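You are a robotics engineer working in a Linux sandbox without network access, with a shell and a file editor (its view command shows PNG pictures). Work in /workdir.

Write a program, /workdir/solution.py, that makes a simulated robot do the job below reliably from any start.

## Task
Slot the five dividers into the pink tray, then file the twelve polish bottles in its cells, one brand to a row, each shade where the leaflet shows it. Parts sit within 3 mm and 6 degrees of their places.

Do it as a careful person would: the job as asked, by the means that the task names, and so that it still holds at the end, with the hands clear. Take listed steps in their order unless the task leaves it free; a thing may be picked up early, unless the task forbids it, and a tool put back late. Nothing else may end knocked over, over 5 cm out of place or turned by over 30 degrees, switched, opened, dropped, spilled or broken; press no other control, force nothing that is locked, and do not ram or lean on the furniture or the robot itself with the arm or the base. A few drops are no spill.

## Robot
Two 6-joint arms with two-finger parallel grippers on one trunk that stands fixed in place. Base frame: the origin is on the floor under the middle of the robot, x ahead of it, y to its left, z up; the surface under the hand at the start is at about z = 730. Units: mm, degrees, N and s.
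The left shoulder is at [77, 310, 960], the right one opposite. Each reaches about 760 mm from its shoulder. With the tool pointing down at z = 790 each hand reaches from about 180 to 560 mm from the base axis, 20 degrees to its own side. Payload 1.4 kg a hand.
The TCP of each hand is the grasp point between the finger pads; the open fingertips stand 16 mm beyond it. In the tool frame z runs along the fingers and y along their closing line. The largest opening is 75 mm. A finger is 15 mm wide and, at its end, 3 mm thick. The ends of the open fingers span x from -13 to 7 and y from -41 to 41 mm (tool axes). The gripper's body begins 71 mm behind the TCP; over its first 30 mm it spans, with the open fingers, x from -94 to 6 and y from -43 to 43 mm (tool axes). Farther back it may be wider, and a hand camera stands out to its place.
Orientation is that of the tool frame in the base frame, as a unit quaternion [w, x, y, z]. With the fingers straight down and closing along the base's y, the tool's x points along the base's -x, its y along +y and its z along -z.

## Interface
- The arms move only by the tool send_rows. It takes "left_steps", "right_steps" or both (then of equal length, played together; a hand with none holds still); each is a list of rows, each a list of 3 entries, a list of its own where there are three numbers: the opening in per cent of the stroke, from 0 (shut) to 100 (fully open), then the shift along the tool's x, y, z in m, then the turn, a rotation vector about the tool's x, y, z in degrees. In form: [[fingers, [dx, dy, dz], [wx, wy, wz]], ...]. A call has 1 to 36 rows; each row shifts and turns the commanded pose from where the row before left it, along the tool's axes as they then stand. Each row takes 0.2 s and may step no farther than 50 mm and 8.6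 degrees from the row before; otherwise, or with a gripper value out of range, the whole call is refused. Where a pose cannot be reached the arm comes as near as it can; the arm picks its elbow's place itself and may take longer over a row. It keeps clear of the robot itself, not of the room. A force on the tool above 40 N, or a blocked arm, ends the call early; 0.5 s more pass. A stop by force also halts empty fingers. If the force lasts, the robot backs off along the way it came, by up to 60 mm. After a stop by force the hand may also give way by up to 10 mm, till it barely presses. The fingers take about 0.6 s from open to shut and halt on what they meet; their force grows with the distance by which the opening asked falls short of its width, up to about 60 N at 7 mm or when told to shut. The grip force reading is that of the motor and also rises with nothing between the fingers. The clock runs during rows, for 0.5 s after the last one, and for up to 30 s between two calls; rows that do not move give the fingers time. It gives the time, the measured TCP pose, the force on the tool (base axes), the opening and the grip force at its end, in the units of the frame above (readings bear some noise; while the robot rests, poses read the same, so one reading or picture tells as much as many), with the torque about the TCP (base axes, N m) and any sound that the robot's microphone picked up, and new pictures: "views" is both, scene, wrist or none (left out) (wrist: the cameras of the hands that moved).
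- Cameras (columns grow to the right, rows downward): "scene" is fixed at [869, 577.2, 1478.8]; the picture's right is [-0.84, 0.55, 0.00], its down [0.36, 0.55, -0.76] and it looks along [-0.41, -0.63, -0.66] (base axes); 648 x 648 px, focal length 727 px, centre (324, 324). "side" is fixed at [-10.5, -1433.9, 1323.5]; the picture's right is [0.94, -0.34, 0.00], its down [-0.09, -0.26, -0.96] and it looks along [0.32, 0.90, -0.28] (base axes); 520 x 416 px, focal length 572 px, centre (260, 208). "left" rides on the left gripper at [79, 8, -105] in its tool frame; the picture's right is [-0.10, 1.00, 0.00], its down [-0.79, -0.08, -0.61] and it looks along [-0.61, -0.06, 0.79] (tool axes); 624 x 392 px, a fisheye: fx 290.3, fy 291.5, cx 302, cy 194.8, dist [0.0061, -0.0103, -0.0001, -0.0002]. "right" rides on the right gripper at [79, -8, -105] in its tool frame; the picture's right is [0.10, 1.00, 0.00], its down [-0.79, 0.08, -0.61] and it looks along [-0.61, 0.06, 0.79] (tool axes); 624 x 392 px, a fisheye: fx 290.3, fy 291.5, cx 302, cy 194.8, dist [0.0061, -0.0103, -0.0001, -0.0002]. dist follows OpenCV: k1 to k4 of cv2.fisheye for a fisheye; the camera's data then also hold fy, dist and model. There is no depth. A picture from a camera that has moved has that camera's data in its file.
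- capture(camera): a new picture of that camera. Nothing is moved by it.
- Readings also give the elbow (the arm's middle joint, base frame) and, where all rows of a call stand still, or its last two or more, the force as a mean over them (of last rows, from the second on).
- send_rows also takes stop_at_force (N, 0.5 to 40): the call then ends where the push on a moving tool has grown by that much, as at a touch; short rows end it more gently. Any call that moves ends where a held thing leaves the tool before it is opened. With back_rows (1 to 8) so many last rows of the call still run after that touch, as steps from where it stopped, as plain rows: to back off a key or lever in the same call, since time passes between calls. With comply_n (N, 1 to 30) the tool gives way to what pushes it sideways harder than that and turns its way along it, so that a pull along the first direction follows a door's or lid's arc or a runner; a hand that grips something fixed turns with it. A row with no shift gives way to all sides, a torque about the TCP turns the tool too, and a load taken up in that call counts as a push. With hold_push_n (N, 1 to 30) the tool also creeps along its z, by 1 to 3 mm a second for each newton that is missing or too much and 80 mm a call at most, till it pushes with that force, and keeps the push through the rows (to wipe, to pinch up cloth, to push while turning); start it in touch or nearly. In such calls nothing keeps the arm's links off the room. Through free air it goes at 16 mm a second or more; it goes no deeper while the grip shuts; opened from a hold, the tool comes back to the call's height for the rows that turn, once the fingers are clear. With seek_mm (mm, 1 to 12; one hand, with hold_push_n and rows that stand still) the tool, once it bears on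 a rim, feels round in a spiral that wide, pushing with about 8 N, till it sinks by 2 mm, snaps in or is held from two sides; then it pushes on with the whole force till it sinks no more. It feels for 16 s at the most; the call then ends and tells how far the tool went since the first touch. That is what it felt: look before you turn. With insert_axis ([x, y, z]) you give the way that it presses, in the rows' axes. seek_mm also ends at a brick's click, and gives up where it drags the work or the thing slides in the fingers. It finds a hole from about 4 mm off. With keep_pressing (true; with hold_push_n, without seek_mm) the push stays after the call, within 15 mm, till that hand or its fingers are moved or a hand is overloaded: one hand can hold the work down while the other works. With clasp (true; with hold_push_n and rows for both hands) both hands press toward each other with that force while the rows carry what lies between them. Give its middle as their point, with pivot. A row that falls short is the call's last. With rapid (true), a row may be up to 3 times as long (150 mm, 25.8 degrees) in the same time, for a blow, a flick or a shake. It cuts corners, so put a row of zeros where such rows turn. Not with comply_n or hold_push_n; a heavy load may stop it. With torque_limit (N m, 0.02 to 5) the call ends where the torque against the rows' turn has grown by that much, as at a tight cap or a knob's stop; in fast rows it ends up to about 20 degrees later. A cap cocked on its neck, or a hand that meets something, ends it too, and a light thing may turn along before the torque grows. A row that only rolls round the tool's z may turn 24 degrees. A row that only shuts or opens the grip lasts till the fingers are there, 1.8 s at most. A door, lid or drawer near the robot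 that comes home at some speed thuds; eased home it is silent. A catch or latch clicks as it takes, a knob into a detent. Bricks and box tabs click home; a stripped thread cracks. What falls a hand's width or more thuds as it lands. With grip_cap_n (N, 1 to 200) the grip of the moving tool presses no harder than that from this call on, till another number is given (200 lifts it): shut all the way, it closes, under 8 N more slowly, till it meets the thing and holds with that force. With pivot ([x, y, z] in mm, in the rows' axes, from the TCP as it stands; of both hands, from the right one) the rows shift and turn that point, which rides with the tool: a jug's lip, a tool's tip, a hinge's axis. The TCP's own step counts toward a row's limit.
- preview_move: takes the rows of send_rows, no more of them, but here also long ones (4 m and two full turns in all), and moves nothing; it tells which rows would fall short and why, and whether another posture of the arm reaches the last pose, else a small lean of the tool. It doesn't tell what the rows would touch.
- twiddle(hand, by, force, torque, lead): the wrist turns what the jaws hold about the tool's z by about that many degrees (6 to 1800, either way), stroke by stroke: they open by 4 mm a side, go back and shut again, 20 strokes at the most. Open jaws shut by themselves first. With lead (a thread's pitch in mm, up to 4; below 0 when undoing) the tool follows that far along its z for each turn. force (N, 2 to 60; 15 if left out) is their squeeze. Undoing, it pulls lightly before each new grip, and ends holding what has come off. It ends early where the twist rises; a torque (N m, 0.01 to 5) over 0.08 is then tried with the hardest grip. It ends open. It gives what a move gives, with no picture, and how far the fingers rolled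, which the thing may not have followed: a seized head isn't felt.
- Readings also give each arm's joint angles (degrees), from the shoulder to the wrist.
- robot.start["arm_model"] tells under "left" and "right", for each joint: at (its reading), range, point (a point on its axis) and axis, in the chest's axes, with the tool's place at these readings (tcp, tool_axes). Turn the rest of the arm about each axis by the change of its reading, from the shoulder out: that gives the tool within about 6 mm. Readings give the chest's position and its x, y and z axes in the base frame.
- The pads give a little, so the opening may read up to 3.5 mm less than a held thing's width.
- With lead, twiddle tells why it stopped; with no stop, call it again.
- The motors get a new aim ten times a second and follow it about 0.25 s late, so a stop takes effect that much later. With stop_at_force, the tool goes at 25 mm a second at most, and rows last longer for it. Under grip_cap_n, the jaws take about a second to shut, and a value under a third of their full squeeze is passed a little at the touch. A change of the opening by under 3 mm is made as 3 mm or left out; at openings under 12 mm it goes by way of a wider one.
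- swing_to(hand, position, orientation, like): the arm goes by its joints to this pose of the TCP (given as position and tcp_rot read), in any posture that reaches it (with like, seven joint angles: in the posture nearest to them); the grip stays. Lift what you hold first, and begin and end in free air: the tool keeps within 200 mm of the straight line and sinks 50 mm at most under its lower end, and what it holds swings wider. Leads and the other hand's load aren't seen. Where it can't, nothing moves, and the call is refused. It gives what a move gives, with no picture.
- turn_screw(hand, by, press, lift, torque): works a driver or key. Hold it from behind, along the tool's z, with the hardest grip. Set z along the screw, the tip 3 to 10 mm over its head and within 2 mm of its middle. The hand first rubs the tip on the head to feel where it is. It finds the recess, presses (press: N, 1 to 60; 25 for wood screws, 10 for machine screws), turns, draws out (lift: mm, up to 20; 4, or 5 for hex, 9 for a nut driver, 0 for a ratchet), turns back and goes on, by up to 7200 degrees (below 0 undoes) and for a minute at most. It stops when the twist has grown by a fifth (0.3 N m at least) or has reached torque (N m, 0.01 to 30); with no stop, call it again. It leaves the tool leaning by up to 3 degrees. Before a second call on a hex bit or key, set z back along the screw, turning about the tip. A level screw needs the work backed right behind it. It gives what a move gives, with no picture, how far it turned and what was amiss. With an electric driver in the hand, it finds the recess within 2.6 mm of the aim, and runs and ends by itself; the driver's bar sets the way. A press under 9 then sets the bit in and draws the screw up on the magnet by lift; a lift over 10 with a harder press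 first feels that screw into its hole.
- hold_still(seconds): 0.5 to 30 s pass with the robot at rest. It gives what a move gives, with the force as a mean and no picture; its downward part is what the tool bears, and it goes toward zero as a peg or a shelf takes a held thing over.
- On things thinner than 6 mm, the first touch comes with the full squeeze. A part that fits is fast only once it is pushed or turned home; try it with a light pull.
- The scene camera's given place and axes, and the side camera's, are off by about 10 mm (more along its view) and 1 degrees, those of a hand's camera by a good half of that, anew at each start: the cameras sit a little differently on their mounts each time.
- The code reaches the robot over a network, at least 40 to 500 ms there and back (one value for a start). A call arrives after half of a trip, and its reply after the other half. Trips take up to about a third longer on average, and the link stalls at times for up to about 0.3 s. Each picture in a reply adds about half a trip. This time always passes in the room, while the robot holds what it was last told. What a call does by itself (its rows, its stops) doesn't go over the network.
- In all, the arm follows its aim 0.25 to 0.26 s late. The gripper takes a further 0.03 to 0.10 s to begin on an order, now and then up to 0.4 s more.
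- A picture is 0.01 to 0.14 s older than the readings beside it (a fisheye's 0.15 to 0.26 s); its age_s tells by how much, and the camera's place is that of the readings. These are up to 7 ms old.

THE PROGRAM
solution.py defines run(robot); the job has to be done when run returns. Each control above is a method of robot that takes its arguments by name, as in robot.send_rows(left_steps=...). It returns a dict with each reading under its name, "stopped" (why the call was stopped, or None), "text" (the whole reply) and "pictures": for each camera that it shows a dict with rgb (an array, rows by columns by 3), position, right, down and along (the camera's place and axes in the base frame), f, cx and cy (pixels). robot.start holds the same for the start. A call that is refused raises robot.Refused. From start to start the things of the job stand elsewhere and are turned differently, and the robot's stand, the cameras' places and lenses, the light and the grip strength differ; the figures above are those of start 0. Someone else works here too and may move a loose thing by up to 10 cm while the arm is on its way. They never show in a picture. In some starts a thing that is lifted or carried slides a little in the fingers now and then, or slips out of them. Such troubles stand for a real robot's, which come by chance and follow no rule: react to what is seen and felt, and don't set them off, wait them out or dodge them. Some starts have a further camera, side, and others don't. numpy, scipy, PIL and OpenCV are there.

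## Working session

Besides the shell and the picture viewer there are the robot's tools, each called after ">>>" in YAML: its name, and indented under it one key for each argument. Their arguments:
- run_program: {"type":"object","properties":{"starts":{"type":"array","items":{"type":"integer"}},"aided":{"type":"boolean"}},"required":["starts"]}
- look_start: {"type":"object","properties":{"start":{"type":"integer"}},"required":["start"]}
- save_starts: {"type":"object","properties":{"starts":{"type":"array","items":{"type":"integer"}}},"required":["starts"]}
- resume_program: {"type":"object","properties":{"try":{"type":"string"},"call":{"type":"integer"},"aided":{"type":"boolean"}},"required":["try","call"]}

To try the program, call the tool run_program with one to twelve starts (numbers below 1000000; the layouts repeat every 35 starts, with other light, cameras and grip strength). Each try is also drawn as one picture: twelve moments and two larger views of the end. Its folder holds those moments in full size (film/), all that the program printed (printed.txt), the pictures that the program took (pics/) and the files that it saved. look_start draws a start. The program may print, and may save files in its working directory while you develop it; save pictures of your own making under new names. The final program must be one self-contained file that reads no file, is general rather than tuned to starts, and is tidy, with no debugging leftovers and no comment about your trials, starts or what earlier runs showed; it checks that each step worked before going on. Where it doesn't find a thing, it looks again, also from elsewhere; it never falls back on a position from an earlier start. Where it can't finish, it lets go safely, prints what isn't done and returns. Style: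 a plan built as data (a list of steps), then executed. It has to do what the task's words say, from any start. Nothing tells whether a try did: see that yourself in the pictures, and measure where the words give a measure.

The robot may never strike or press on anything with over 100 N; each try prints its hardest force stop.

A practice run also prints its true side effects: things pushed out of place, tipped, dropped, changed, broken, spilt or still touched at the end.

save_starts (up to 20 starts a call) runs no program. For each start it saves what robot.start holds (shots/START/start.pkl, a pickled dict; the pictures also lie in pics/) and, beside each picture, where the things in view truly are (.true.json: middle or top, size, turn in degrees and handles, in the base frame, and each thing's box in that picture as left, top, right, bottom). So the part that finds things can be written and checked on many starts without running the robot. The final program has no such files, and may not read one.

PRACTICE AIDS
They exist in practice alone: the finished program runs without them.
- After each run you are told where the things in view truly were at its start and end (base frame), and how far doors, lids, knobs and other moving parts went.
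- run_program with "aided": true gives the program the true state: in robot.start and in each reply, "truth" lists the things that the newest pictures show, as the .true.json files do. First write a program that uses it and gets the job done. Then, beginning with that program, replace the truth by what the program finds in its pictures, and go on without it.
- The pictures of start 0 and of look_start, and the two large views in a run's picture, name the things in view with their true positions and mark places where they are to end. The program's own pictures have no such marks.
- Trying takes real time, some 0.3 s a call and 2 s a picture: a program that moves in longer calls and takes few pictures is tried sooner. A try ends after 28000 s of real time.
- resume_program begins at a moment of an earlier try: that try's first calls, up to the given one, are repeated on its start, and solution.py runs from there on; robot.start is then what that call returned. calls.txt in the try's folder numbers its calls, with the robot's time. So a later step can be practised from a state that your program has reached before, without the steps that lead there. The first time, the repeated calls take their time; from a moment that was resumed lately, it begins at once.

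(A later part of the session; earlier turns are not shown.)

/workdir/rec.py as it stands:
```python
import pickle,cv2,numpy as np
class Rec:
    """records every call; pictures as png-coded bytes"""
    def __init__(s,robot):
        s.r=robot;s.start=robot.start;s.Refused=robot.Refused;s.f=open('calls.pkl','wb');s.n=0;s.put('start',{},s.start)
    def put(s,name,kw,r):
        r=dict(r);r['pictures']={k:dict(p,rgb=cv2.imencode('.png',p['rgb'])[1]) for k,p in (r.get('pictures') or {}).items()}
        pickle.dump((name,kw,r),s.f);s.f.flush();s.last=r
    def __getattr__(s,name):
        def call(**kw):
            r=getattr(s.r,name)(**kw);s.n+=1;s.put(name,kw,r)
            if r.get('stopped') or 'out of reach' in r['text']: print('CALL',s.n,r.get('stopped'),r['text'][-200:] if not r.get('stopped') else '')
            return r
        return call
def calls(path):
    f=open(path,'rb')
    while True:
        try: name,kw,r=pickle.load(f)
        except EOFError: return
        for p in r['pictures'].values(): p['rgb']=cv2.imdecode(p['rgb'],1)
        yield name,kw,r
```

>>> run_program:
  starts: [367,370,373,374,375,376]
  aided: true

```text
start 367: the program ran to its end; ended at 1413 s after 549 calls; force stops 0; side effects: none; picture: runs/033_start367/film.png
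truly, at the start (base frame, mm): long divider middle [220.0, 20.0, 749.0], turned -90.0 degrees; long divider middle [257.0, 20.0, 749.0], turned -90.0 degrees; short divider middle [207.0, -150.0, 749.0], turned -90.0 degrees; short divider middle [240.0, -150.0, 749.0], turned -90.0 degrees; short divider middle [273.0, -150.0, 749.0], turned -90.0 degrees; polish bottle middle [417.0, -211.0, 776.0], turned 171.0 degrees; polish bottle middle [475.0, 57.0, 776.0], turned 48.0 degrees; polish bottle middle [494.0, -224.0, 776.0], turned -112.0 degrees; polish bottle middle [367.0, 184.0, 776.0], turned -166.0 degrees; polish bottle middle [355.0, 79.0, 778.0], turned 160.0 degrees; polish bottle middle [350.0, -414.0, 742.0], turned 172.0 degrees; polish bottle middle [490.0, 166.0, 778.0], turned 106.0 degrees; polish bottle middle [385.0, -342.0, 778.0], turned 63.0 degrees; polish bottle middle [540.0, -326.0, 766.0], turned 178.0 degrees; polish bottle middle [452.0, 215.0, 772.0], turned 178.0 degrees; polish bottle middle [478.0, -316.0, 772.0], turned 13.0 degrees
truly, at the end (base frame, mm): long divider middle [383.0, -68.0, 753.0], turned -90.0 degrees; long divider middle [424.0, -68.0, 753.0], turned -90.0 degrees; short divider middle [403.0, -27.0, 753.0], turned -180.0 degrees; short divider middle [403.0, -109.0, 753.0], turned 0.0 degrees; short divider middle [403.0, -68.0, 753.0], turned 0.0 degrees; polish bottle middle [443.0, -7.0, 780.0], turned -90.0 degrees; polish bottle middle [444.0, -49.0, 780.0], turned 96.0 degrees; polish bottle middle [443.0, -88.0, 780.0], turned -90.0 degrees; polish bottle middle [444.0, -129.0, 780.0], turned -91.0 degrees; polish bottle middle [404.0, -7.0, 782.0], turned -83.0 degrees; polish bottle middle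 [404.0, -47.0, 782.0], turned 101.0 degrees; polish bottle middle [403.0, -90.0, 782.0], turned 134.0 degrees; polish bottle middle [404.0, -129.0, 782.0], turned 151.0 degrees; polish bottle middle [363.0, -7.0, 776.0], turned -180.0 degrees; polish bottle middle [362.0, -47.0, 776.0], turned 88.0 degrees; polish bottle middle [364.0, -89.0, 776.0], turned -1.0 degrees
CALL 147 stopped in row 6 (right hand): the held thing left the tool; the commanded pose is now the measured one 
Trouble: the right arm stopped short: stopped in row 6 (right hand): the held thing left the tool; the commanded pose is now the measured one
Trouble: the white slipped out of the fingers
Trouble: the grey would not go in
CALL 229 stopped in row 7 (right hand): the held thing left the tool; the commanded pose is now the measured one 
Trouble: the right arm stopped short: stopped in row 7 (right hand): the held thing left the tool; the commanded pose is now the measured one
Trouble: the grey slipped out of the fingers
Trouble: the purple would not go in
Trouble: the purple would not go in
Trouble: the white would not go in
All dividers and bottles are in their places.

start 370: the program ran to its end; ended at 988 s after 432 calls; force stops 0; side effects: none; picture: runs/033_start370/film.png
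truly, at the start (base frame, mm): long divider middle [270.0, 120.0, 749.0], turned -90.0 degrees; long divider middle [307.0, 120.0, 749.0], turned -90.0 degrees; short divider middle [257.0, -50.0, 749.0], turned -90.0 degrees; short divider middle [290.0, -50.0, 749.0], turned -90.0 degrees; short divider middle [323.0, -50.0, 749.0], turned -90.0 degrees; polish bottle middle [545.0, -113.0, 776.0], turned -54.0 degrees; polish bottle middle [611.0, 155.0, 749.0], turned -60.0 degrees; polish bottle middle [440.0, -205.0, 776.0], turned -104.0 degrees; polish bottle middle [446.0, 308.0, 776.0], turned 54.0 degrees; polish bottle middle [356.0, 97.0, 778.0], turned 171.0 degrees; polish bottle middle [314.0, -230.0, 778.0], turned 173.0 degrees; polish bottle middle [536.0, 271.0, 778.0], turned 60.0 degrees; polish bottle middle [435.0, -281.0, 772.0], turned 2.0 degrees; polish bottle middle [546.0, -206.0, 772.0], turned 169.0 degrees; polish bottle middle [471.0, 239.0, 772.0], turned 35.0 degrees; polish bottle middle [588.0, -239.0, 766.0], turned -6.0 degrees
truly, at the end (base frame, mm): long divider middle [472.0, 39.0, 753.0], turned -90.0 degrees; long divider middle [431.0, 39.0, 753.0], turned -90.0 degrees; short divider middle [452.0, -2.0, 753.0], turned 0.0 degrees; short divider middle [452.0, 39.0, 753.0], turned 0.0 degrees; short divider middle [452.0, 80.0, 753.0], turned 0.0 degrees; polish bottle middle [492.0, 100.0, 780.0], turned -90.0 degrees; polish bottle middle [491.0, 58.0, 780.0], turned 89.0 degrees; polish bottle middle [493.0, 19.0, 780.0], turned -90.0 degrees; polish bottle middle [494.0, -23.0, 780.0], turned -90.0 degrees; polish bottle middle [453.0, 100.0, 782.0], turned 126.0 degrees; polish bottle middle [452.0, 59.0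, 782.0], turned -112.0 degrees; polish bottle middle [452.0, 17.0, 782.0], turned 60.0 degrees; polish bottle middle [452.0, -23.0, 782.0], turned 153.0 degrees; polish bottle middle [411.0, 102.0, 776.0], turned -90.0 degrees; polish bottle middle [410.0, 59.0, 776.0], turned 90.0 degrees; polish bottle middle [410.0, 18.0, 776.0], turned 0.0 degrees
All dividers and bottles are in their places.

start 373: the program ran to its end; ended at 1114 s after 484 calls; force stops 0; side effects: none; picture: runs/033_start373/film.png
truly, at the start (base frame, mm): long divider middle [320.0, 220.0, 749.0], turned -90.0 degrees; long divider middle [357.0, 220.0, 749.0], turned -90.0 degrees; short divider middle [307.0, 50.0, 749.0], turned -90.0 degrees; short divider middle [340.0, 50.0, 749.0], turned -90.0 degrees; short divider middle [373.0, 50.0, 749.0], turned -90.0 degrees; polish bottle middle [641.0, -17.0, 770.0], turned 44.0 degrees; polish bottle middle [556.0, 278.0, 776.0], turned 82.0 degrees; polish bottle middle [496.0, -32.0, 776.0], turned 68.0 degrees; polish bottle middle [502.0, 350.0, 776.0], turned 118.0 degrees; polish bottle middle [434.0, 275.0, 778.0], turned -45.0 degrees; polish bottle middle [417.0, -217.0, 742.0], turned 50.0 degrees; polish bottle middle [592.0, 407.0, 778.0], turned -124.0 degrees; polish bottle middle [620.0, -196.0, 772.0], turned 53.0 degrees; polish bottle middle [631.0, -70.0, 766.0], turned 97.0 degrees; polish bottle middle [420.0, 375.0, 772.0], turned -83.0 degrees; polish bottle middle [645.0, -119.0, 766.0], turned -138.0 degrees
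truly, at the end (base frame, mm): long divider middle [520.0, 135.0, 753.0], turned 90.0 degrees; long divider middle [479.0, 135.0, 753.0], turned -90.0 degrees; short divider middle [499.0, 94.0, 753.0], turned 0.0 degrees; short divider middle [499.0, 176.0, 753.0], turned 0.0 degrees; short divider middle [500.0, 135.0, 753.0], turned 0.0 degrees; polish bottle middle [539.0, 197.0, 780.0], turned 91.0 degrees; polish bottle middle [542.0, 155.0, 780.0], turned 89.0 degrees; polish bottle middle [541.0, 115.0, 780.0], turned 90.0 degrees; polish bottle middle [541.0, 74.0, 780.0], turned 89.0 degrees; polish bottle middle [501.0, 197.0, 782.0], turned -121.0 degrees; polish bottle middle [501.0, 156.0, 782.0], turned 150.0 degrees; polish bottle middle [500.0, 113.0, 782.0], turned -139.0 degrees; polish bottle middle [499.0, 73.0, 782.0], turned 69.0 degrees; polish bottle middle [459.0, 197.0, 776.0], turned 89.0 degrees; polish bottle middle [459.0, 156.0, 776.0], turned -179.0 degrees; polish bottle middle [459.0, 115.0, 776.0], turned -180.0 degrees
All dividers and bottles are in their places.

start 374: the program ran to its end; ended at 1056 s after 436 calls; force stops 0; side effects: none; picture: runs/033_start374/film.png
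truly, at the start (base frame, mm): long divider middle [320.0, 120.0, 749.0], turned -90.0 degrees; long divider middle [357.0, 120.0, 749.0], turned -90.0 degrees; short divider middle [307.0, -50.0, 749.0], turned -90.0 degrees; short divider middle [340.0, -50.0, 749.0], turned -90.0 degrees; short divider middle [373.0, -50.0, 749.0], turned -90.0 degrees; polish bottle middle [498.0, -226.0, 776.0], turned 119.0 degrees; polish bottle middle [584.0, 176.0, 776.0], turned -50.0 degrees; polish bottle middle [644.0, -138.0, 770.0], turned -58.0 degrees; polish bottle middle [497.0, 314.0, 776.0], turned 113.0 degrees; polish bottle middle [456.0, 173.0, 778.0], turned 28.0 degrees; polish bottle middle [425.0, -250.0, 778.0], turned -48.0 degrees; polish bottle middle [594.0, 252.0, 778.0], turned -146.0 degrees; polish bottle middle [610.0, -314.0, 772.0], turned 69.0 degrees; polish bottle middle [577.0, -226.0, 772.0], turned -166.0 degrees; polish bottle middle [377.0, 264.0, 772.0], turned 48.0 degrees; polish bottle middle [589.0, -129.0, 772.0], turned 100.0 degrees
truly, at the end (base frame, mm): long divider middle [521.0, 38.0, 753.0], turned -89.0 degrees; long divider middle [480.0, 37.0, 753.0], turned -89.0 degrees; short divider middle [501.0, -4.0, 753.0], turned -179.0 degrees; short divider middle [501.0, 38.0, 753.0], turned 1.0 degrees; short divider middle [500.0, 79.0, 753.0], turned 1.0 degrees; polish bottle middle [539.0, 100.0, 780.0], turned 91.0 degrees; polish bottle middle [542.0, 59.0, 780.0], turned -90.0 degrees; polish bottle middle [543.0, 18.0, 780.0], turned -90.0 degrees; polish bottle middle [543.0, -24.0, 780.0], turned 92.0 degrees; polish bottle middle [501.0, 100.0, 782.0], turned 74.0 degrees; polish bottle middle [501.0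, 59.0, 782.0], turned 88.0 degrees; polish bottle middle [503.0, 17.0, 782.0], turned -145.0 degrees; polish bottle middle [502.0, -23.0, 782.0], turned 70.0 degrees; polish bottle middle [459.0, 98.0, 776.0], turned -88.0 degrees; polish bottle middle [460.0, 58.0, 776.0], turned 1.0 degrees; polish bottle middle [461.0, 15.0, 776.0], turned 90.0 degrees
All dividers and bottles are in their places.

start 375: the program ran to its end; ended at 1062 s after 420 calls; force stops 0; side effects: none; picture: runs/033_start375/film.png
truly, at the start (base frame, mm): long divider middle [270.0, 170.0, 749.0], turned -90.0 degrees; long divider middle [307.0, 170.0, 749.0], turned -90.0 degrees; short divider middle [257.0, 0.0, 749.0], turned -90.0 degrees; short divider middle [290.0, 0.0, 749.0], turned -90.0 degrees; short divider middle [323.0, 0.0, 749.0], turned -90.0 degrees; polish bottle middle [437.0, -114.0, 776.0], turned -115.0 degrees; polish bottle middle [453.0, 271.0, 776.0], turned -67.0 degrees; polish bottle middle [462.0, -182.0, 776.0], turned 66.0 degrees; polish bottle middle [452.0, 336.0, 776.0], turned 30.0 degrees; polish bottle middle [344.0, 177.0, 778.0], turned -45.0 degrees; polish bottle middle [321.0, -186.0, 778.0], turned -166.0 degrees; polish bottle middle [528.0, 331.0, 778.0], turned -104.0 degrees; polish bottle middle [240.0, -105.0, 778.0], turned 79.0 degrees; polish bottle middle [615.0, -179.0, 743.0], turned -174.0 degrees; polish bottle middle [336.0, 360.0, 772.0], turned -29.0 degrees; polish bottle middle [575.0, -106.0, 766.0], turned 1.0 degrees
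truly, at the end (base frame, mm): long divider middle [471.0, 85.0, 753.0], turned -90.0 degrees; long divider middle [430.0, 85.0, 753.0], turned -90.0 degrees; short divider middle [451.0, 43.0, 753.0], turned 0.0 degrees; short divider middle [451.0, 126.0, 753.0], turned 0.0 degrees; short divider middle [451.0, 85.0, 753.0], turned 0.0 degrees; polish bottle middle [491.0, 146.0, 780.0], turned -93.0 degrees; polish bottle middle [493.0, 106.0, 780.0], turned -91.0 degrees; polish bottle middle [492.0, 63.0, 780.0], turned 88.0 degrees; polish bottle middle [491.0, 22.0, 780.0], turned -93.0 degrees; polish bottle middle [450.0, 146.0, 782.0], turned 61.0 degrees; polish bottle middle [451.0, 105.0, 782.0], turned 179.0 degrees; polish bottle middle [451.0, 63.0, 782.0], turned -179.0 degrees; polish bottle middle [450.0, 23.0, 782.0], turned 169.0 degrees; polish bottle middle [410.0, 145.0, 776.0], turned 90.0 degrees; polish bottle middle [409.0, 105.0, 776.0], turned -88.0 degrees; polish bottle middle [411.0, 64.0, 776.0], turned -1.0 degrees
All dividers and bottles are in their places.

start 376: the program ran to its end; ended at 1061 s after 424 calls; force stops 0; side effects: none; picture: runs/033_start376/film.png
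truly, at the start (base frame, mm): long divider middle [220.0, 70.0, 749.0], turned -90.0 degrees; long divider middle [257.0, 70.0, 749.0], turned -90.0 degrees; short divider middle [207.0, -100.0, 749.0], turned -90.0 degrees; short divider middle [240.0, -100.0, 749.0], turned -90.0 degrees; short divider middle [273.0, -100.0, 749.0], turned -90.0 degrees; polish bottle middle [377.0, -192.0, 776.0], turned -111.0 degrees; polish bottle middle [271.0, 193.0, 776.0], turned -158.0 degrees; polish bottle middle [458.0, -256.0, 776.0], turned -169.0 degrees; polish bottle middle [365.0, 182.0, 776.0], turned -176.0 degrees; polish bottle middle [343.0, 108.0, 778.0], turned -124.0 degrees; polish bottle middle [290.0, -339.0, 772.0], turned -69.0 degrees; polish bottle middle [455.0, 205.0, 778.0], turned 131.0 degrees; polish bottle middle [229.0, -203.0, 778.0], turned 180.0 degrees; polish bottle middle [469.0, -191.0, 772.0], turned -21.0 degrees; polish bottle middle [410.0, 263.0, 772.0], turned 57.0 degrees; polish bottle middle [523.0, -256.0, 766.0], turned 156.0 degrees
truly, at the end (base frame, mm): long divider middle [381.0, -14.0, 753.0], turned -90.0 degrees; long divider middle [422.0, -15.0, 753.0], turned -90.0 degrees; short divider middle [401.0, -55.0, 753.0], turned 0.0 degrees; short divider middle [401.0, -15.0, 753.0], turned 0.0 degrees; short divider middle [401.0, 27.0, 753.0], turned 0.0 degrees; polish bottle middle [442.0, 46.0, 780.0], turned -91.0 degrees; polish bottle middle [442.0, 6.0, 780.0], turned 90.0 degrees; polish bottle middle [442.0, -36.0, 780.0], turned -93.0 degrees; polish bottle middle [442.0, -75.0, 780.0], turned 90.0 degrees; polish bottle middle [401.0, 47.0, 782.0], turned 124.0 degrees; polish bottle middle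 [402.0, 6.0, 782.0], turned -63.0 degrees; polish bottle middle [401.0, -35.0, 782.0], turned 107.0 degrees; polish bottle middle [402.0, -77.0, 782.0], turned 169.0 degrees; polish bottle middle [360.0, 47.0, 776.0], turned 0.0 degrees; polish bottle middle [360.0, 6.0, 776.0], turned -2.0 degrees; polish bottle middle [361.0, -36.0, 776.0], turned 180.0 degrees
All dividers and bottles are in their places.
```

```bash
cd /workdir; export OMP_NUM_THREADS=1 OPENBLAS_NUM_THREADS=1; python3 ev.py 033; python3 mv.py 033; ./lg 033_start367 140 420 | grep -v " look \| over \|recognise\|faces" | cut -c1-170
```

```text
033_start367 5d 11b yaw 0: 1.3/0 1.5/6 1.3/0 0.5/-1 0.9 0.9 1.5 0.9 0.9/0 0.5/-2 1.9/-1
033_start370 5d 11b yaw 0: 0.9/0 2.3/-1 0.5/0 1.3/0 1.3 0.5 1.5 0.5 1.5/0 0.9/0 0.9/0
033_start373 5d 11b yaw 0: 1.5/1 1.7/-1 0.8/0 0.8/-1 1.7 1.7 1.6 0.6 0.8/-1 0.8/1 0.8/0
033_start374 5d 11b yaw 1: 1.5/0 0.8/-1 1.1/-1 0.9/1 1.7 1.2 2.0 0.9 0.6/1 1.0/0 1.7/-1
033_start375 5d 11b yaw 0: 0.9/-3 1.4/-1 1.3/-2 1.5/-3 0.9 0.4 1.3 0.9 1.3/0 0.9/2 1.2/-1
033_start376 5d 11b yaw 0: 1.1/-1 0.2/0 1.1/-3 0.9/0 0.2 0.8 0.2 1.4 0.2/0 0.2/-2 1.4/0
033_start367

033_start370
  135..136 polish 80.0 [390 -99 752] d[0 0 0] yaw-96 tilt+0 hand l 52
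  177..178 short d26.0 [454  38 753] d[-2  1  0] yaw+0 tilt+0 hand r 124
033_start373
  101..102 short d26.0 [501 177 753] d[-2 -1  0] yaw+0 tilt+0 hand l 78
033_start374
  215..216 long di26.0 [482  38 753] d[-2 -1  0] yaw+0 tilt+0 hand r 149
033_start375
  201..202 short d26.0 [453 127 753] d[-2 -1  0] yaw+0 tilt+0 hand r 134
033_start376

141 MOVE white right 8.7 grip [-13.2 0 76.8] [0.9 0 -0.3] to [516.1 137.3 736] [0 0 1]
145 take white miss [0 -0.3 -0.6 -0.2 0 0.1] q [33.7 39.8 115.7 36.9 109.4 -57]
146 width 16.2/16.8
147 MISHAP the right arm stopped short: stopped in row 6 (right hand): the held thing left the tool; the commanded pose is now the measured one
156 MOVE white right 6.8 grip [-13.2 0 76.8] [0.9 0 -0.3] to [369 -185.5 736] [0 0 1]
161 take white miss [-0.3 -0.2 0.3 0.2 0 0.2] q [19.9 28.9 124.1 33.1 112.2 104.7]
162 width 16.2/16.8
165 held [-0.2 -0.1 -0.2 0 0 0] 0.39 52 w 16.2
167 held [0 0 0 0 0 0] 0.00 0 w 16.2
167 down 1 [1.9 -1.9 1.3 1.9 -2 1.3] felt [-0.6 -1.8 1.1]
170 DONE is_standing white [172.3 0]
170 DONE is_standing purple [270.5 0]
170 DONE is_standing green [212.5 0]
170 DONE is_standing yellow [365.1 3]
170 DONE is_standing teal [278.8 3]
170 DONE is_standing brown [254.3 3]
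170 DONE is_standing black [370.8 3]
177 MOVE red right 0.8 grip [1.5 0.9 72.7] [-0.3 -0.2 -0.9] to [504.7 1.2 740] [0 0 1]
182 take red miss [-1 1 -0.9 -0.2 -0.1 0.1] q [16.1 29.6 106.7 41.4 108.8 84.4]
183 width 17.3/18.0
186 held [-0.7 -0.2 -0.5 0.1 0 0] 0.65 85 w 17.3
188 held [0 0 0 0 0 0] 0.00 0 w 17.3
188 down 1 [0.6 0.9 -0.7 0.5 0.9 -0.7] felt [0.3 1.1 -0.6]
191 DONE is_seated red [1.6 0]
198 MOVE grey left 1.6 grip [-0.6 1.6 72.7] [0.1 -0.3 -0.9] to [503.3 -38.5 740] [0 0 1]
203 take grey miss [0.4 1.9 -0.3 -0.3 0.1 0] q [29 48.8 72.5 51.1 70.3 -76.4]
204 width 17.3/18.0
207 held [-0.2 0.1 -0.8 0 0 0] 0.57 81 w 17.3
209 held [0 0 0 0 0 0] 0.00 0 w 17.3
209 down 1 [1.4 -3.7 24.2 1.1 -3.3 24.2] felt [0.3 -4 21.2]
210 MISHAP the grey would not go in
212 held [0.4 0 -0.9 0 0.1 0] 0.57 81 w 17.3
214 held [0 0 0 0 0 0] 0.00 0 w 17.3
214 down 1 [-0.1 -0.3 0.4 -0.1 -0.3 0.4] felt [0.1 -0.6 1.4]
223 MOVE grey right 1.1 grip [0 -1.7 72.7] [0 0.3 -0.9] to [503.1 -39.7 740] [0 0 1]
227 take grey miss [1.3 -1 -0.8 0.2 -0.1 0.1] q [30.9 43 83 42.6 71.7 -56.7]
228 width 17.3/18.0
229 MISHAP the right arm stopped short: stopped in row 7 (right hand): the held thing left the tool; the commanded pose is now the measured one
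238 MOVE grey right 2.8 grip [-1.7 -0.3 72.7] [0.3 0.1 -0.9] to [502.7 -38.3 740] [0 0 1]
243 take grey miss [-1.5 -0.2 0.6 0 0.1 0] q [33.4 40.8 87.5 32.8 96.8 23.2]
244 width 17.3/18.0
247 held [-0.3 -0.1 0.3 0 0 0] 0.51 85 w 17.3
249 held [0 0 0 0 0 0] 0.00 0 w 17.3
249 down 1 [-0.2 2.1 -0.7 -0.2 2.1 -0.7] felt [0.1 1.1 -0.7]
252 held [0 0 0 0 0 0] 0.00 0 w 17.3
252 down 1 [0.3 -1.2 -0.8 0.3 -1 -0.8] felt [-0.2 -0.5 -0.7]
255 DONE is_seated grey [1.4 0]
262 MOVE pink right 0.8 grip [0 -1.7 72.7] [0 0.3 -0.9] to [500 -82.6 740] [0 0 1]
267 take pink miss [-0.5 -0.8 -1.1 0.1 -0.1 -0.2] q [7.9 40.3 88.8 40.3 71.8 -58.6]
268 width 17.3/18.0
271 held [0.4 0.1 -0.9 0 0.1 0] 0.54 84 w 17.3
273 held [0 0 0 0 0 0] 0.00 0 w 17.3
273 down 1 [-1.1 0.1 0.2 -1.1 0.2 0.2] felt [-0.7 0.3 0.2]
276 DONE is_seated pink [1.8 0.3]
283 MOVE blue right 2.4 grip [0.6 -3.2 71.8] [-0.1 0.6 -0.8] to [497.4 -123.3 740] [0 0 1]
287 take blue miss [0.5 2 0.5 -0.1 0 -0.2] q [62.2 53.1 71.9 19.7 111.8 30.6]
288 width 17.3/18.0
291 held [1.5 0.1 -1.5 0 0.1 0] 0.67 84 w 17.3
293 held [0 0 0 0 0 0] 0.00 0 w 17.3
293 down 1 [-0.4 2.2 0.2 -0.4 2.2 0.2] felt [0.7 0.2 0.5]
296 held [0 0 0 0 0 0] 0.00 0 w 17.3
296 down 1 [-0.2 0.5 0.1 -0.2 0.5 0.1] felt [-0.2 0.2 0]
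299 DONE is_seated blue [1 0.2]
299 MOVE orange left 0.7 grip [0.9 1.5 76.7] [-0.2 -0.3 -0.9] to [462.4 1.1 740] [0 0 1]
305 take orange miss [-0.2 -0.1 -0.3 -0.3 -0.1 -0.2] q [35.7 25.2 111.4 35.6 70.4 -76.2]
306 width 16.6/16.8
309 held [0.6 -0.1 -0.6 0 0 0] 0.64 82 w 16.6
311 held [0 0 0 0 0 0] 0.00 0 w 16.6
311 down 1 [-2.1 -0.8 1.8 -2 -0.7 1.8] felt [-2 -0.5 0.9]
314 held [0 0 0 0 0 0] 0.00 0 w 16.6
314 down 1 [-1.6 1.7 0.6 -1.5 1.7 0.6] felt [-1.7 1.3 0.3]
317 held [0 0 0 0 0 0] 0.00 0 w 16.6
317 down 1 [-0.6 0.5 0.6 -0.5 0.4 0.6] felt [-0.3 0.4 0.9]
320 DONE is_seated orange [1.1 0]
320 MOVE white right 1.5 grip [-1.6 -0.6 76.7] [0.3 0.1 -0.9] to [460.4 -38.5 740] [0 0 1]
326 take white miss [-0.5 -1.6 -1 0.1 -0.1 0] q [17.7 14.6 127.9 39.2 68.7 -95.3]
327 width 16.2/16.8
330 held [0.3 -0.1 -0.5 0 0 0] 0.55 82 w 16.2
332 held [0 0 0 0 0 0] 0.00 0 w 16.2
332 down 1 [0.1 -1.9 2.7 0 -1.5 2.7] felt [1 -0.7 1.6]
335 held [0 0 0 0 0 0] 0.00 0 w 16.2
335 down 1 [-0.5 0.1 1.6 -0.5 0.2 1.6] felt [-0.8 -0.4 1.6]
338 DONE is_seated white [0.8 0]
338 MOVE purple left 1.9 grip [-1.6 0.6 76.7] [0.3 -0.1 -0.9] to [460.1 -78.8 740] [0 0 1]
342 take purple miss [0.7 -0.6 -0.9 0.1 0.1 0] q [18.1 34.2 98 23.8 90.9 5.4]
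343 width 16.6/16.8
346 held [-1.2 0.1 -0.2 0 -0.1 0] 0.33 78 w 15.8
348 held [0 0 0 0 0 0] 0.00 0 w 15.8
348 down 1 [0.6 -3 19.2 0.3 -2.8 19.2] felt [0.5 -3.1 17.7]
349 MISHAP the purple would not go in
351 held [-0.1 0 -0.3 0 0 0] 0.33 78 w 15.8
353 held [0 0 0 0 0 0] 0.00 0 w 15.8
353 down 1 [3.2 -2.1 19.5 2.9 -1.7 19.5] felt [2.3 -2.7 18.7]
354 MISHAP the purple would not go in
356 held [4.8 0.1 12.6 0 0.1 0] 0.35 90 w 15.8
358 held [3.5 0 8.2 0 0.3 0] 0.70 98 w 15.8
360 held [0 0 0 0 0 0] 0.00 0 w 15.8
360 down 1 [0.7 -1.4 0 0.7 -1.4 0] felt [0.4 -1.6 0]
363 MOVE purple left 2.0 grip [0.6 1.6 76.7] [-0.1 -0.3 -0.9] to [459.9 -78.4 740] [0 0 1]
366 take purple miss [0.2 0.6 1 0 0.1 0.1] q [26.2 38.7 89.9 44 70.2 -76.2]
367 width 16.2/16.8
370 held [0.2 0.1 -0.7 0 0 0] 0.58 81 w 16.2
372 held [0 0 0 0 0 0] 0.00 0 w 16.2
372 down 1 [-0.5 -2 -0.5 -0.6 -1.8 -0.5] felt [0.4 -1.7 -0.4]
375 held [0 0 0 0 0 0] 0.00 0 w 16.2
375 down 1 [-0.9 -0.9 0.2 -0.9 -0.7 0.2] felt [-1.1 -0.9 0.1]
378 DONE is_seated purple [1.5 0]
378 MOVE green right 1.2 grip [-0.9 0 76.9] [0.2 0 -1] to [457.2 -119.2 740] [0 0 1]
382 take green miss [0 -0.5 -0.2 0 -0.1 -0.1] q [-7.2 23 116.2 30.8 87.9 -9.7]
383 width 16.6/16.8
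386 held [-0.2 0.2 -0.7 0 0 0] 0.61 77 w 16.6
388 held [0 0 0 0 0 0] 0.00 0 w 16.6
388 down 1 [2 -0.4 0.2 2 -0.4 0.2] felt [1.5 -0.8 0.2]
391 held [0 0 0 0 0 0] 0.00 0 w 16.2
391 down 1 [-1.4 -0.5 0.6 -1.4 -0.4 0.6] felt [-0.9 -0.3 0.6]
394 held [0 0 0 0 0 0] 0.00 0 w 16.2
394 down 1 [0.9 0.2 -0.2 0.9 0.2 -0.2] felt [0.9 0.3 -0.4]
397 DONE is_seated green [0.9 0]
403 MOVE yellow right 0.8 grip [-1.7 0 64.7] [0.3 0 -0.9] to [419.7 5.5 740] [0 0 1]
408 take yellow miss [-1.6 -0.4 -1.5 0 0 -0.1] q [-3.6 46.3 82.2 31.3 89.2 -0.5]
409 width 16.2/17.0
412 held [0 0.1 -1.4 0 0.1 0] 0.56 61 w 16.2
414 held [0 0 0 0 0 0] 0.00 0 w 16.2
414 down 1 [0.4 -0.4 -0.2 0.2 -0.4 -0.2] felt [0.6 -0.4 -0.3]
417 DONE is_seated yellow [0.7 0.1]
```

```bash
cd /workdir; export OMP_NUM_THREADS=1 OPENBLAS_NUM_THREADS=1; ./lg 033_start367 191 256 | grep -v " look " | cut -c1-170;  ./lg 033_start367 420 600 | grep -v " look \| over \|recognise\|faces" | cut -c1-170; cat ev.py | head -50; cat src/j_bottle.py
```

```text
191 recognise red [0.1 -0.6 0.2 0.1 -0.3 0] 0.66 85
191 DONE is_seated red [1.6 0]
198 recognise grey [0.6 -0.4 0 0 0 0] 0.50 333
198 faces grey -43.5 weight 7.0 3
198 MOVE grey left 1.6 grip [-0.6 1.6 72.7] [0.1 -0.3 -0.9] to [503.3 -38.5 740] [0 0 1]
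202 recognise grey [-0.7 0.3 0 0 0 0] 0.61 109
203 take grey miss [0.4 1.9 -0.3 -0.3 0.1 0] q [29 48.8 72.5 51.1 70.3 -76.4]
204 width 17.3/18.0
207 held [-0.2 0.1 -0.8 0 0 0] 0.57 81 w 17.3
207 over [-0.8 -1.3 -2.8 -0.6 -1.3 -2.8]
209 held [0 0 0 0 0 0] 0.00 0 w 17.3
209 down 1 [1.4 -3.7 24.2 1.1 -3.3 24.2] felt [0.3 -4 21.2]
210 MISHAP the grey would not go in
212 held [0.4 0 -0.9 0 0.1 0] 0.57 81 w 17.3
212 over [-0.9 1.4 -0.2 -0.7 1.4 -0.2]
214 held [0 0 0 0 0 0] 0.00 0 w 17.3
214 down 1 [-0.1 -0.3 0.4 -0.1 -0.3 0.4] felt [0.1 -0.6 1.4]
217 recognise grey [0.8 -1.9 -0.9 0.1 0 0] 0.48 74
223 recognise grey [0 -0.3 0 0 0 0] 0.69 254
223 MOVE grey right 1.1 grip [0 -1.7 72.7] [0 0.3 -0.9] to [503.1 -39.7 740] [0 0 1]
226 recognise grey [-0.2 0.4 0 0 0 0] 0.61 86
227 take grey miss [1.3 -1 -0.8 0.2 -0.1 0.1] q [30.9 43 83 42.6 71.7 -56.7]
228 width 17.3/18.0
229 MISHAP the right arm stopped short: stopped in row 7 (right hand): the held thing left the tool; the commanded pose is now the measured one
238 recognise grey [0.9 1.1 0 0.1 0.4 0] 0.61 261
238 MOVE grey right 2.8 grip [-1.7 -0.3 72.7] [0.3 0.1 -0.9] to [502.7 -38.3 740] [0 0 1]
242 recognise grey [0 -0.1 0 0 0 0] 0.72 87
243 take grey miss [-1.5 -0.2 0.6 0 0.1 0] q [33.4 40.8 87.5 32.8 96.8 23.2]
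244 width 17.3/18.0
247 held [-0.3 -0.1 0.3 0 0 0] 0.51 85 w 17.3
247 over [2.5 2.5 2.8 2.5 2.5 2.8]
249 held [0 0 0 0 0 0] 0.00 0 w 17.3
249 down 1 [-0.2 2.1 -0.7 -0.2 2.1 -0.7] felt [0.1 1.1 -0.7]
252 held [0 0 0 0 0 0] 0.00 0 w 17.3
252 down 1 [0.3 -1.2 -0.8 0.3 -1 -0.8] felt [-0.2 -0.5 -0.7]
255 recognise grey [-0.1 -0.2 0.3 0.3 0 0] 0.61 87
255 DONE is_seated grey [1.4 0]
424 MOVE teal left 1.2 grip [-0.6 0.7 64.9] [0.1 -0.1 -1] to [420.9 -33.9 740] [0 0 1]
429 take teal miss [-0.1 0.2 -0.5 0 0 -0.2] q [13.9 34.5 100.2 33.2 84.2 -31.9]
430 width 16.2/17.0
433 held [0.4 0 -0.1 0 0 0] 0.36 57 w 16.2
435 held [0 0 0 0 0 0] 0.00 0 w 16.2
435 down 1 [0 -0.8 -0.7 0.1 -0.8 -0.7] felt [0.4 -1.7 -0.7]
438 DONE is_seated teal [0.3 0]
446 MOVE brown right 1.2 grip [-1.7 0 64.7] [0.3 0 -0.9] to [417.8 -77 740] [0 0 1]
451 take brown miss [-0.7 -0.3 -0.7 0.1 0 0] q [-3 33.1 103.6 23.8 84.1 -15.5]
452 width 16.2/17.0
455 held [0.1 -0.1 0.2 0 0 0] 0.51 60 w 16.2
457 held [0 0 0 0 0 0] 0.00 0 w 16.2
457 down 1 [0.4 -0.1 0.3 0.2 -0.1 0.3] felt [0 0.1 0.5]
460 DONE is_seated brown [0.7 0.1]
467 MOVE black right 3.4 grip [-2.2 -1.8 64.1] [0.4 0.4 -0.8] to [417.8 -118 740] [0 0 1]
472 take black miss [-0.7 -0.1 -0.6 -0.1 0 0.3] q [69.2 50.4 76.8 17 87 -0.6]
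473 width 16.2/17.0
476 held [0 0.1 -1.5 0 0 0] 0.58 59 w 16.2
478 held [0 0 0 0 0 0] 0.00 0 w 15.8
478 down 1 [1.5 -1.1 0 1.5 -1.1 0] felt [-0.1 -0.6 0]
481 held [0 0 0 0 0 0] 0.00 0 w 16.2
481 down 1 [0.3 1.1 0 0.2 1.1 0] felt [0.4 1.6 0.4]
490 DONE is_seated black [1.6 0.1]
500 CHECK ['white'] [True, True, True, True] [1.1 1.7 1.5 0.7 1.5 2 1.6 1 1.2 0.1 1.7 1.9]
506 DONE is_seated white [1.4 0]
517 CHECK ['white'] [True, True, True, True] [1.1 1.7 1.4 0.6 1.5 2.3 1.6 1 1.2 0.1 1.7 1.9]
517 MOVE white right 1.7 grip [-0.6 1.6 76.7] [0.1 -0.3 -0.9] to [462.1 -37.6 740] [0 0 1]
522 take white miss [-0.4 0.4 0.2 0 -0.1 0.1] q [37.8 35.4 95.4 35.6 103.3 46.8]
523 width 16.2/16.8
526 held [1.6 -0.2 0 0 0 0] 0.34 81 w 16.2
528 held [0 0 0 0 0 0] 0.00 0 w 16.2
528 down 1 [-1 -4.2 14.7 -0.9 -4 14.6] felt [-0.8 -3.8 14.6]
529 MISHAP the white would not go in
531 held [5 0.1 13 0 0.1 0] 0.52 94 w 16.2
533 held [0.3 0 -0.2 0 0 0] 0.58 94 w 16.2
535 held [0 0 0 0 0 0] 0.00 0 w 16.2
535 down 1 [-0.6 -0.7 0.7 -0.6 -0.6 0.7] felt [-0.8 -0.3 0.8]
538 DONE is_seated white [1.3 0]
548 CHECK [] [True, True, True, True] [1.1 1.7 1.4 0.7 1.6 0.8 1.6 1 1.2 0.1 1.7 1.9]
"""evaluate pasted end truths or the last recorded truths of aided runs: errors of bottles against the dividers' grid"""
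import sys,glob,pickle,numpy as np
from rec import calls
def wrap(a,p): return (a+p/2)%p-p/2
def judge(T):
    D=[t for t in T if 'divider' in t['name']];B=[t for t in T if 'bottle' in t['name']]
    c=np.mean([t['centre'][:2] for t in D],0);Lg=[t for t in D if 'long' in t['name']];S=[t for t in D if 'short' in t['name']]
    yaw=np.mean([wrap(t['yaw']-90,180) for t in Lg]*2+[wrap(t['yaw'],180) for t in S]);a=np.radians(yaw);R=np.array([[np.cos(a),-np.sin(a)],[np.sin(a),np.cos(a)]]);o=[]
    for t in B:
        p=(np.array(t['centre'][:2])-c)@R;k=np.round(p/41+[0,.5]);e=p-(k*41-[0,20.5]);h=t['size'][2]
        if abs(k[0])>1 or not -1<=k[1]<=2: o.append((9,9,'OUT'));continue
        y=0 if h==84 else wrap(t['yaw']-yaw-90,180 if h==80 else 90)
        o.append((-k[0],-k[1],'%.1f%s%s'%(np.linalg.norm(e),'' if h==84 else '/%.0f'%y,'T%d'%t['tilt'] if abs(t['tilt'])>1 else '')))
    return '%dd %db yaw %.0f: '%(len(D),len(B),yaw)+' '.join(x[2] for x in sorted(o))
if __name__=='__main__':
  for d in sorted(glob.glob('runs/%s_start*'%sys.argv[1])):
    hist=[(n,r['truth']) for n,(nm,k,r) in enumerate(calls(d+'/calls.pkl')) if isinstance(r,dict) and r.get('truth')]
    pickle.dump(hist,open('cache/truth_%s.pkl'%d[5:],'wb'))
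    T=[]
    for n,t in hist[::-1][:4]:
        T+=[x for x in t if 'centre' in x and not any(np.linalg.norm(np.array(x['centre'])-u['centre'])<8 and x['name']==u['name'] for u in T)]
    print(d[5:],judge(T))
# ----------------------------------------------------------------- bottles

LIQUID_HEIGHT = 24.0


def perceived(colours):
    """Lab values of colours, with lightness counting half."""
    flat = np.float32(np.clip(colours, 0, 255) / 255).reshape(-1, 1, 3)
    return cv2.cvtColor(flat, cv2.COLOR_RGB2Lab).reshape(np.shape(colours)) * np.float32([0.5, 1, 1])


PALETTE = perceived(grid(*[np.arange(4, 256, 8)] * 3))


def palette_index(colours):
    levels = np.clip(colours, 0, 255).astype(np.int32) >> 3
    return levels[..., 0] << 10 | levels[..., 1] << 5 | levels[..., 2]


def tone(colour, lights, wood=(0,), glare=(0,), tolerance=7.0):
    """For each palette entry, its likeness to a colour in several lights, with mirrored wood and glare on it."""
    light, wood, glare = grid(lights, wood, glare).T[..., None]
    looks = perceived((light * np.array(colour) + wood * WOOD_COLOUR) * (1 - glare) + 235 * glare)
    apart = np.min([np.square(PALETTE - look).sum(1) for look in looks], 0)
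    return np.float32(1 / (1 + apart / (2 * tolerance ** 2)) ** 2)


GROUND = np.max([tone(WOOD_COLOUR, (0.7, 0.85, 1, 1.15, 1.3), tolerance=4), tone(MAT_COLOUR, (0.7, 0.85, 1, 1.2), tolerance=3),
                 tone((235, 230, 225), (0.7, 0.85, 1, 1.1), tolerance=4), tone((235, 65, 155), (0.5, 0.7, 0.9, 1.1))], 0)


def hull_points(profile, squareness=2.0, depth=1.0):
    """Points round a convex body, from its half widths at several heights and the shape of its section."""
    circle = heading(np.arange(4, 360, 9.0))[:, :2]
    section = circle / np.linalg.norm(circle, squareness, axis=1, keepdims=True) * [depth, 1]
    return np.vstack([np.c_[half * section, np.full(len(section), z)] for z, half in profile])


def silhouettes(parts, eye, spacing=2.0):
    """The edges of stacked convex parts that can be seen from the eye; glass hides nothing."""
    sight = unit(40 * Z - eye)
    across = unit(np.cross(sight, X if abs(sight[2]) > 0.7 else Z))
    axes = np.stack([across, np.cross(sight, across), sight], 1)

    def flat(points):
        seen = (points - eye) @ axes
        return seen[:, :2] / seen[:, 2:] * np.linalg.norm(40 * Z - eye)

    lines, covers = [], []
    for kind in sorted(parts, key=lambda kind: abs(np.clip(eye[2], *parts[kind][[0, -1], 2]) - eye[2]) - (kind == 'glass')):
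        order = cv2.convexHull(np.float32(flat(parts[kind])), returnPoints=False).ravel()
        loop = parts[kind][np.r_[order, order[0]]]
        corners = flat(loop)
        sides = np.diff(corners, axis=0)
        run = np.r_[0, np.cumsum(np.linalg.norm(sides, axis=1))]
        at = np.linspace(0, run[-1], int(run[-1] / spacing), endpoint=False)
        points = np.stack([np.interp(at, run, loop[:, k]) for k in range(3)], 1)
        line = Outline(points, unit(np.roll(points, -1, 0) - np.roll(points, 1, 0)), unit(points.mean(0) - points),
                       np.full(len(points), kind))
        for normals, limits in covers:
            line = line.only((flat(line.points) @ normals.T - limits).max(1, initial=-1) > 1)
        lines.append(line)
        if kind != 'glass':
            normals = unit(sides[:, ::-1] * [1, -1])
            covers.append((normals, (normals * corners[:-1]).sum(1)))
    return Outline.join(lines)


class Brand:
    """The make of a bottle: its size, its droop when it lies, the white ring on its top, its parts and their colours."""

    def __init__(self, size, turns, droop, ring, parts, tones):
        self.half, self.height, self.droop = np.array(size[:2]) / 2, size[2], droop
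        self.turns, self.parts, self.tones = turns, parts, tones
        self.neck, self.width = parts['cap'][0, 2], 2 * parts['cap'][0, 0]
        circle = heading(np.arange(0, 360, 18.0))
        self.ring = Outline(ring[0] * circle + ring[1] * Z, np.cross(Z, circle), -circle, np.full(len(circle), 'ring'))
        marks = [np.vstack([grid([16, 24, 31], [0.7 * self.half[0]], [-50, 0, 50], [0.06]),
                            grid([16, 28], [self.half[1] + 3], [-90, 90], [-0.06])]),
                 grid(self.neck + np.array([5, 15, 25]), [self.width / 2], [-40, 0, 40], [0.035 * ('cap' in tones)]),
                 grid([self.neck - 2], [self.width / 2], [-50, 0, 50], [0.06 * ('collar' in tones)]),
                 grid([self.height], [3], [0, 120, 240], [0.07])]
        self.marks, self.mark_parts = np.vstack(marks), np.repeat(range(len(marks)), [len(part) for part in marks])
        girth = self.half[1] * (1.12 if 'glass' in parts else 1)
        self.solids = [Solid.upright((girth, girth), 0, self.neck - 3, girth),
                       Solid.upright((self.width / 2,) * 2, self.neck - 3, self.height, self.width / 2)]

    def standing_grips(self):
        azimuth, tilt = grid(np.arange(0, 360, 10), [-20, -10, 0, 10, 20, 28, 35, 41, 47, 53]).T
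        poses = pinch((self.height - 12) * Z, azimuth, tilt, 11)
        return Grips(poses, poses, np.full(len(poses), self.width), np.abs(tilt - 15) / 15)

    def lying_grips(self):
        """Pinches on the cap or the body of a bottle that lies with its x downward; the fingertips alone reach a far one."""
        rolls, caps = [-24, -12, 0, 12, 24], [self.height - 12, self.neck + 12]
        usual = grid([*caps, 28, 17, 7], [-1, 1], rolls, np.r_[-50:41:10, 45, 49, 53], [7, 2], [0], [13])
        by_the_foot = grid([17, 7], [1], rolls, [45, 49, 53, 56], [2], [5], [13])
        from_the_side = grid(caps, [-1, 1], [-39, -35, 35, 39], np.arange(-20, 41, 10), [2], [0], [7])
        height, flip, roll, tilt, beyond, lift, play = np.vstack([usual, by_the_foot, from_the_side]).T
        on_cap = height > self.neck
        poses = pinch(np.c_[-lift, 0 * lift, height], 90 - 90 * flip + roll, tilt + 90 * flip, beyond)
        cost = np.abs(roll) / 8 + (7 - beyond + lift + 13 - play) / 2 + ~on_cap * (2 + (28 - height) / 10)
        grips = Grips(poses, poses, np.where(on_cap, self.width, 2 * self.half[1]), cost, play)
        return grips[~on_cap | (clearance(carried(poses, hand_balls(0, self.width)), self.solids[:1]) > 0)]


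BLACK_TONE = tone((22, 18, 15), (0.6, 1, 1.6), glare=(0, 0.1))
SILVER = Brand((31, 33, 80), (0, 180), 1, (8.1, 79.4), {
    'glass': hull_points([(0, 15.4), (2, 16.3), (20, 16), (32, 15.3), (39, 13.5), (43, 10)], 5, 0.93),
    'liquid': hull_points([(7.8, 10.5), (20, 13.1), (30, 14.1), (36, 13.7), (43.6, 9.3)], 2.65, 0.94),
    'collar': hull_points([(44.8, 10), (48.5, 10)]),
    'cap': hull_points([(48.5, 9), (79.3, 9)])}, {'collar': BLACK_TONE})
BLACK = Brand((29, 29, 84), range(0, 360, 15), 4, (7, 84), {
    'liquid': hull_points([(5.2, 10.5), (14, 10.9), (24, 10.5), (34, 10), (39.4, 6.3)]),
    'collar': hull_points([(40, 8.7), (44, 8.7)]),
    'cap': hull_points([(44, 8.4), (83.5, 8.4)])}, {'collar': tone((50, 110, 110), (0.6, 1, 1.3)), 'cap': BLACK_TONE})
GOLD = Brand((26, 26, 72), range(0, 360, 90), 0, (7, 72), {
    'glass': hull_points([(0, 12.3), (2, 12.9), (33, 12.9), (36, 12), (38.5, 8)], 7),
    'liquid': hull_points([(7.6, 6.5), (20, 9.5), (28, 10.1), (32, 10.1), (36, 7)], 4),
    'cap': hull_points([(38.6, 8.5), (71.5, 8.5)])}, {'cap': tone((150, 95, 30), (0.6, 0.8, 1, 1.25, 1.5), glare=(0, 0.15))})


class Bottle:
    """One shade of a brand."""
    ends, tolerance = grid([0], [0], [0, 25]), (2.0, 4)

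    def __init__(self, brand, colour):
        self.brand, self.printed = brand, perceived(0.8 * np.array(colour) + 15)
        self.tones = dict(brand.tones, liquid=tone(colour, (0.35, 0.5, 0.7), (0.03, 0.2), (0, 0.15)),
                          ring=tone(colour, (0.8, 1.05), glare=(0, 0.2, 0.4, 0.55)))
        like = np.array([self.tones.get(kind, np.full(len(PALETTE), 0.2)) for kind in ('liquid', 'cap', 'collar', 'ring')])
        self.odds = np.float32(like / (like + GROUND + 0.3))
        self.solids, self.turns, self.middle = brand.solids, brand.turns, brand.height / 2 * Z
        self.axis = grid([0], [0], [0, brand.height])
        self.weight = brand.half.prod() / SILVER.half.prod()

    def grips(self, pose):
        return self.brand.standing_grips() if is_upright(pose) else self.brand.lying_grips()

    def way_in(self, place, grip):
        return way_down(place, (1.3, 1.3, 4))

    def way_down(self, place):
        return way_down(place, (8, 8, 4))

    def fit(self, pose, views, table, reaches=(5, 3, 2, 1.5)):
        """The pose that the edges show, and its match; a bottle stands or lies flat unless it is plainly propped up.

        A single view tells only where on the table it is."""
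        ground, swing = table.footing(apply(pose, LIQUID_HEIGHT * Z)), 8 if len(views) > 1 else 0.1
        if is_upright(pose):
            rest = flat_pose(*pose[:2, 3], ground, bearing(pose[:3, 0]))
            about, flat, leaning = raised(rest, LIQUID_HEIGHT), (6, 6, 0.05, 0.02, 0.02, 0.02), (6, 6, swing / 3, swing, swing, 0.02)
        else:
            about = flat_pose(*pose[:2, 3], ground + self.brand.half[0], bearing(pose[:3, 2]))
            rest = about @ turn(1, 90 + self.brand.droop)
            flat, leaning = (6, 6, 0.05, 0.02, 0.02, swing), (6, 6, swing / 8, 0.02, swing, swing)
        resting, rest_match = refine(self, rest, views, flat, reaches, about)
        if rest_match.share < 0.55:
            propped, match = refine(self, pose, views, leaning, reaches, about)
            rise = apply(propped, self.axis) - apply(resting, self.axis)
            if match.share > rest_match.share + 0.08 and max(np.linalg.norm(rise[1] - rise[0]) / 6, rise[:, 2].max() / 4) > 1:
                return propped, match
        return resting, rest_match

    def fit_closely(self, pose, views, table):
        """Like fit, for close views; where they fit badly the bottle may point any way, and they may be placed a little apart."""
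        def agreed(guess):
            spots = np.array([self.fit(guess, [view], table, (9, 6, 4, 2.5, 1.5))[0][:3, 3] for view in views])
            shifted = [view.moved(shift(spots.mean(0) - spot)) for view, spot in zip(views, spots)]
            return self.fit(shift(spots.mean(0) - guess[:3, 3]) @ guess, shifted, table)

        plain = self.fit(pose, views, table)
        if plain[1].share > 0.4 or plain[1].expected < 25:
            return plain
        attitudes = np.array([np.eye(4), *turn(2, np.arange(0, 360, 15)) @ turn(1, 90)])
        guesses = shift(apply(pose, LIQUID_HEIGHT * Z)) @ attitudes @ shift(-LIQUID_HEIGHT * Z)
        shifted = agreed(best_fit(map(agreed, guesses))[0])
        plain = best_fit([plain, self.fit(shifted[0], views, table)])
        return shifted if shifted[1].share > max(plain[1].share + 0.06, 0.3) else plain

    def fit_held(self, pose, view):
        """A held bottle's pose and its match; it is taken to have slid down only where that fits plainly better.

        Down among the dividers too little of it shows to tell."""
        if pose[2, 3] < BOARD_TOP + TRAY_HEIGHT:
            return pose, Match(0, 0)
        downward = view.tool @ turn(1, np.degrees(np.arctan2(-view.tool[2, 0], -view.tool[2, 2])))
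        firm = refine(self, pose, [view], (1.8, 0.5, 1.2, 0.2, 0.3, 0.2), (4, 3, 2, 1.5, 1), downward)
        if firm[1].share > 0.5:
            return firm
        slid_down = best_fit(refine(self, raised(pose, -slide), [view], (0.4, 0.5, 3, 0.2, 0.3, 0.2), (5, 3, 2, 1.5, 1), downward)
                             for slide in (2, 8))
        return slid_down if slid_down[1].share > firm[1].share + 0.08 else firm

    def face_score(self, pose, view):
        """How plainly a view shows edges where those of the glass's foot and of the liquid would be."""
        outline = silhouettes(self.brand.parts, apply(inverse(pose), view.eye), 1.5)
        outline = outline.only(np.isin(outline.kinds, ('glass', 'liquid')))
        lines = Profiles(view, outline.placed(pose), 0)
        looks = cv2.blur(perceived(lines.colours), (1, 5))
        step = np.linalg.norm(lines.rise(looks, 1) + lines.rise(looks, 2), axis=-1)[:, 0] / 2
        ridge = np.linalg.norm(lines.at(looks, 0) - (lines.at(looks, 3) + lines.at(looks, -3)) / 2, axis=-1)[:, 0]
        edge = np.hypot(step, ridge)
        glass = lines.shown[:, 0] & (outline.kinds == 'glass') & (outline.points[:, 2] < 18)
        liquid = lines.shown[:, 0] & (outline.kinds == 'liquid')
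        return (edge / (edge + 3))[glass].sum() / max(glass.sum(), 10) + 0.1 * step[liquid].sum() / max(liquid.sum(), 10)

    def fit_faces(self, pose, views):
        """The pose of a standing bottle, turned as the views show its flat faces, and the weight of these views."""
        yaws, middle = np.arange(0, self.turns[1], 6.0), apply(pose, LIQUID_HEIGHT * Z)
        scores, total = np.zeros(len(yaws)), 0.0
        for view in views:
            own, match = refine(self, pose, [view], (0.7, 0.7, 0.05, 0.02, 0.02, 0.02), (1.5, 1))
            shown = view.shows(view.project(apply(own, self.brand.parts['glass']))).mean()
            weight = (match.share > 0.35) * (shown * min(view.scale_at(middle), 2) * unit(view.eye - middle)[2]) ** 2
            scores += weight * np.array([self.face_score(own @ turn(2, yaw), view) for yaw in yaws])
            total += weight
        fine = np.arange(0, self.turns[1], 0.25)
        smooth = np.exp(-0.5 * (wrap(fine[:, None] - yaws, self.turns[1]) / 7.5) ** 2) @ scores
        return pose @ turn(2, wrap(fine[smooth.argmax()], self.turns[1])), total

    def outline(self, eye, spacing):
        outline = silhouettes({kind: part for kind, part in self.brand.parts.items() if kind != 'glass'}, eye, spacing)
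        if unit(eye - self.brand.height * Z)[2] < 0.25:
            return outline
        return Outline.join([outline.only(outline.points[:, 2] < self.brand.height - 2), self.brand.ring])

    def match_edges(self, view, pose, reach):
        outline = self.outline(apply(inverse(pose), view.eye), max(2.0, 2.5 / view.scale_at(pose[:3, 3])))
        outline = outline.only(box_distance(apply(pose, outline.points), view.tray, np.r_[TRAY_HALF, TRAY_HEIGHT + 4]) > 0)
        lines = Profiles(view, outline.placed(pose), max(reach, 1.5))
        index, looks = palette_index(lines.colours), perceived(lines.colours)
        like = np.full(index.shape, 0.2, np.float32)
        for kind, likeness in self.tones.items():
            like[outline.kinds == kind] = likeness[index[outline.kinds == kind]]
        inside, outside = np.maximum(lines.at(like, 3), lines.at(like, 5)), lines.at(like, -4)
        step = np.linalg.norm(lines.rise(looks), axis=-1) * np.sqrt(inside) * (inside >= outside)
        white = lines.colours.min(-1)
        ridge = 0.2 * (lines.at(white, 0) - np.maximum(lines.at(white, -4), lines.at(white, 4))) * np.sqrt(lines.at(like, 6))
        found, pixels = lines.best(np.where((outline.kinds == 'ring')[:, None], ridge, step), 3.5)
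        return outline.points[found], pixels[found], lines.normals[found], view.shows(lines.pixels).sum()


BOTTLES = {'red': Bottle(SILVER, (215, 35, 25)), 'grey': Bottle(SILVER, (150, 175, 190)),
           'pink': Bottle(SILVER, (240, 125, 175)), 'blue': Bottle(SILVER, (20, 50, 175)),
           'orange': Bottle(BLACK, (235, 100, 25)), 'white': Bottle(BLACK, (225, 222, 220)),
           'purple': Bottle(BLACK, (90, 30, 150)), 'green': Bottle(BLACK, (40, 150, 55)),
           'yellow': Bottle(GOLD, (230, 195, 30)), 'teal': Bottle(GOLD, (15, 135, 145)),
           'brown': Bottle(GOLD, (85, 40, 25)), 'black': Bottle(GOLD, (28, 26, 28))}
```

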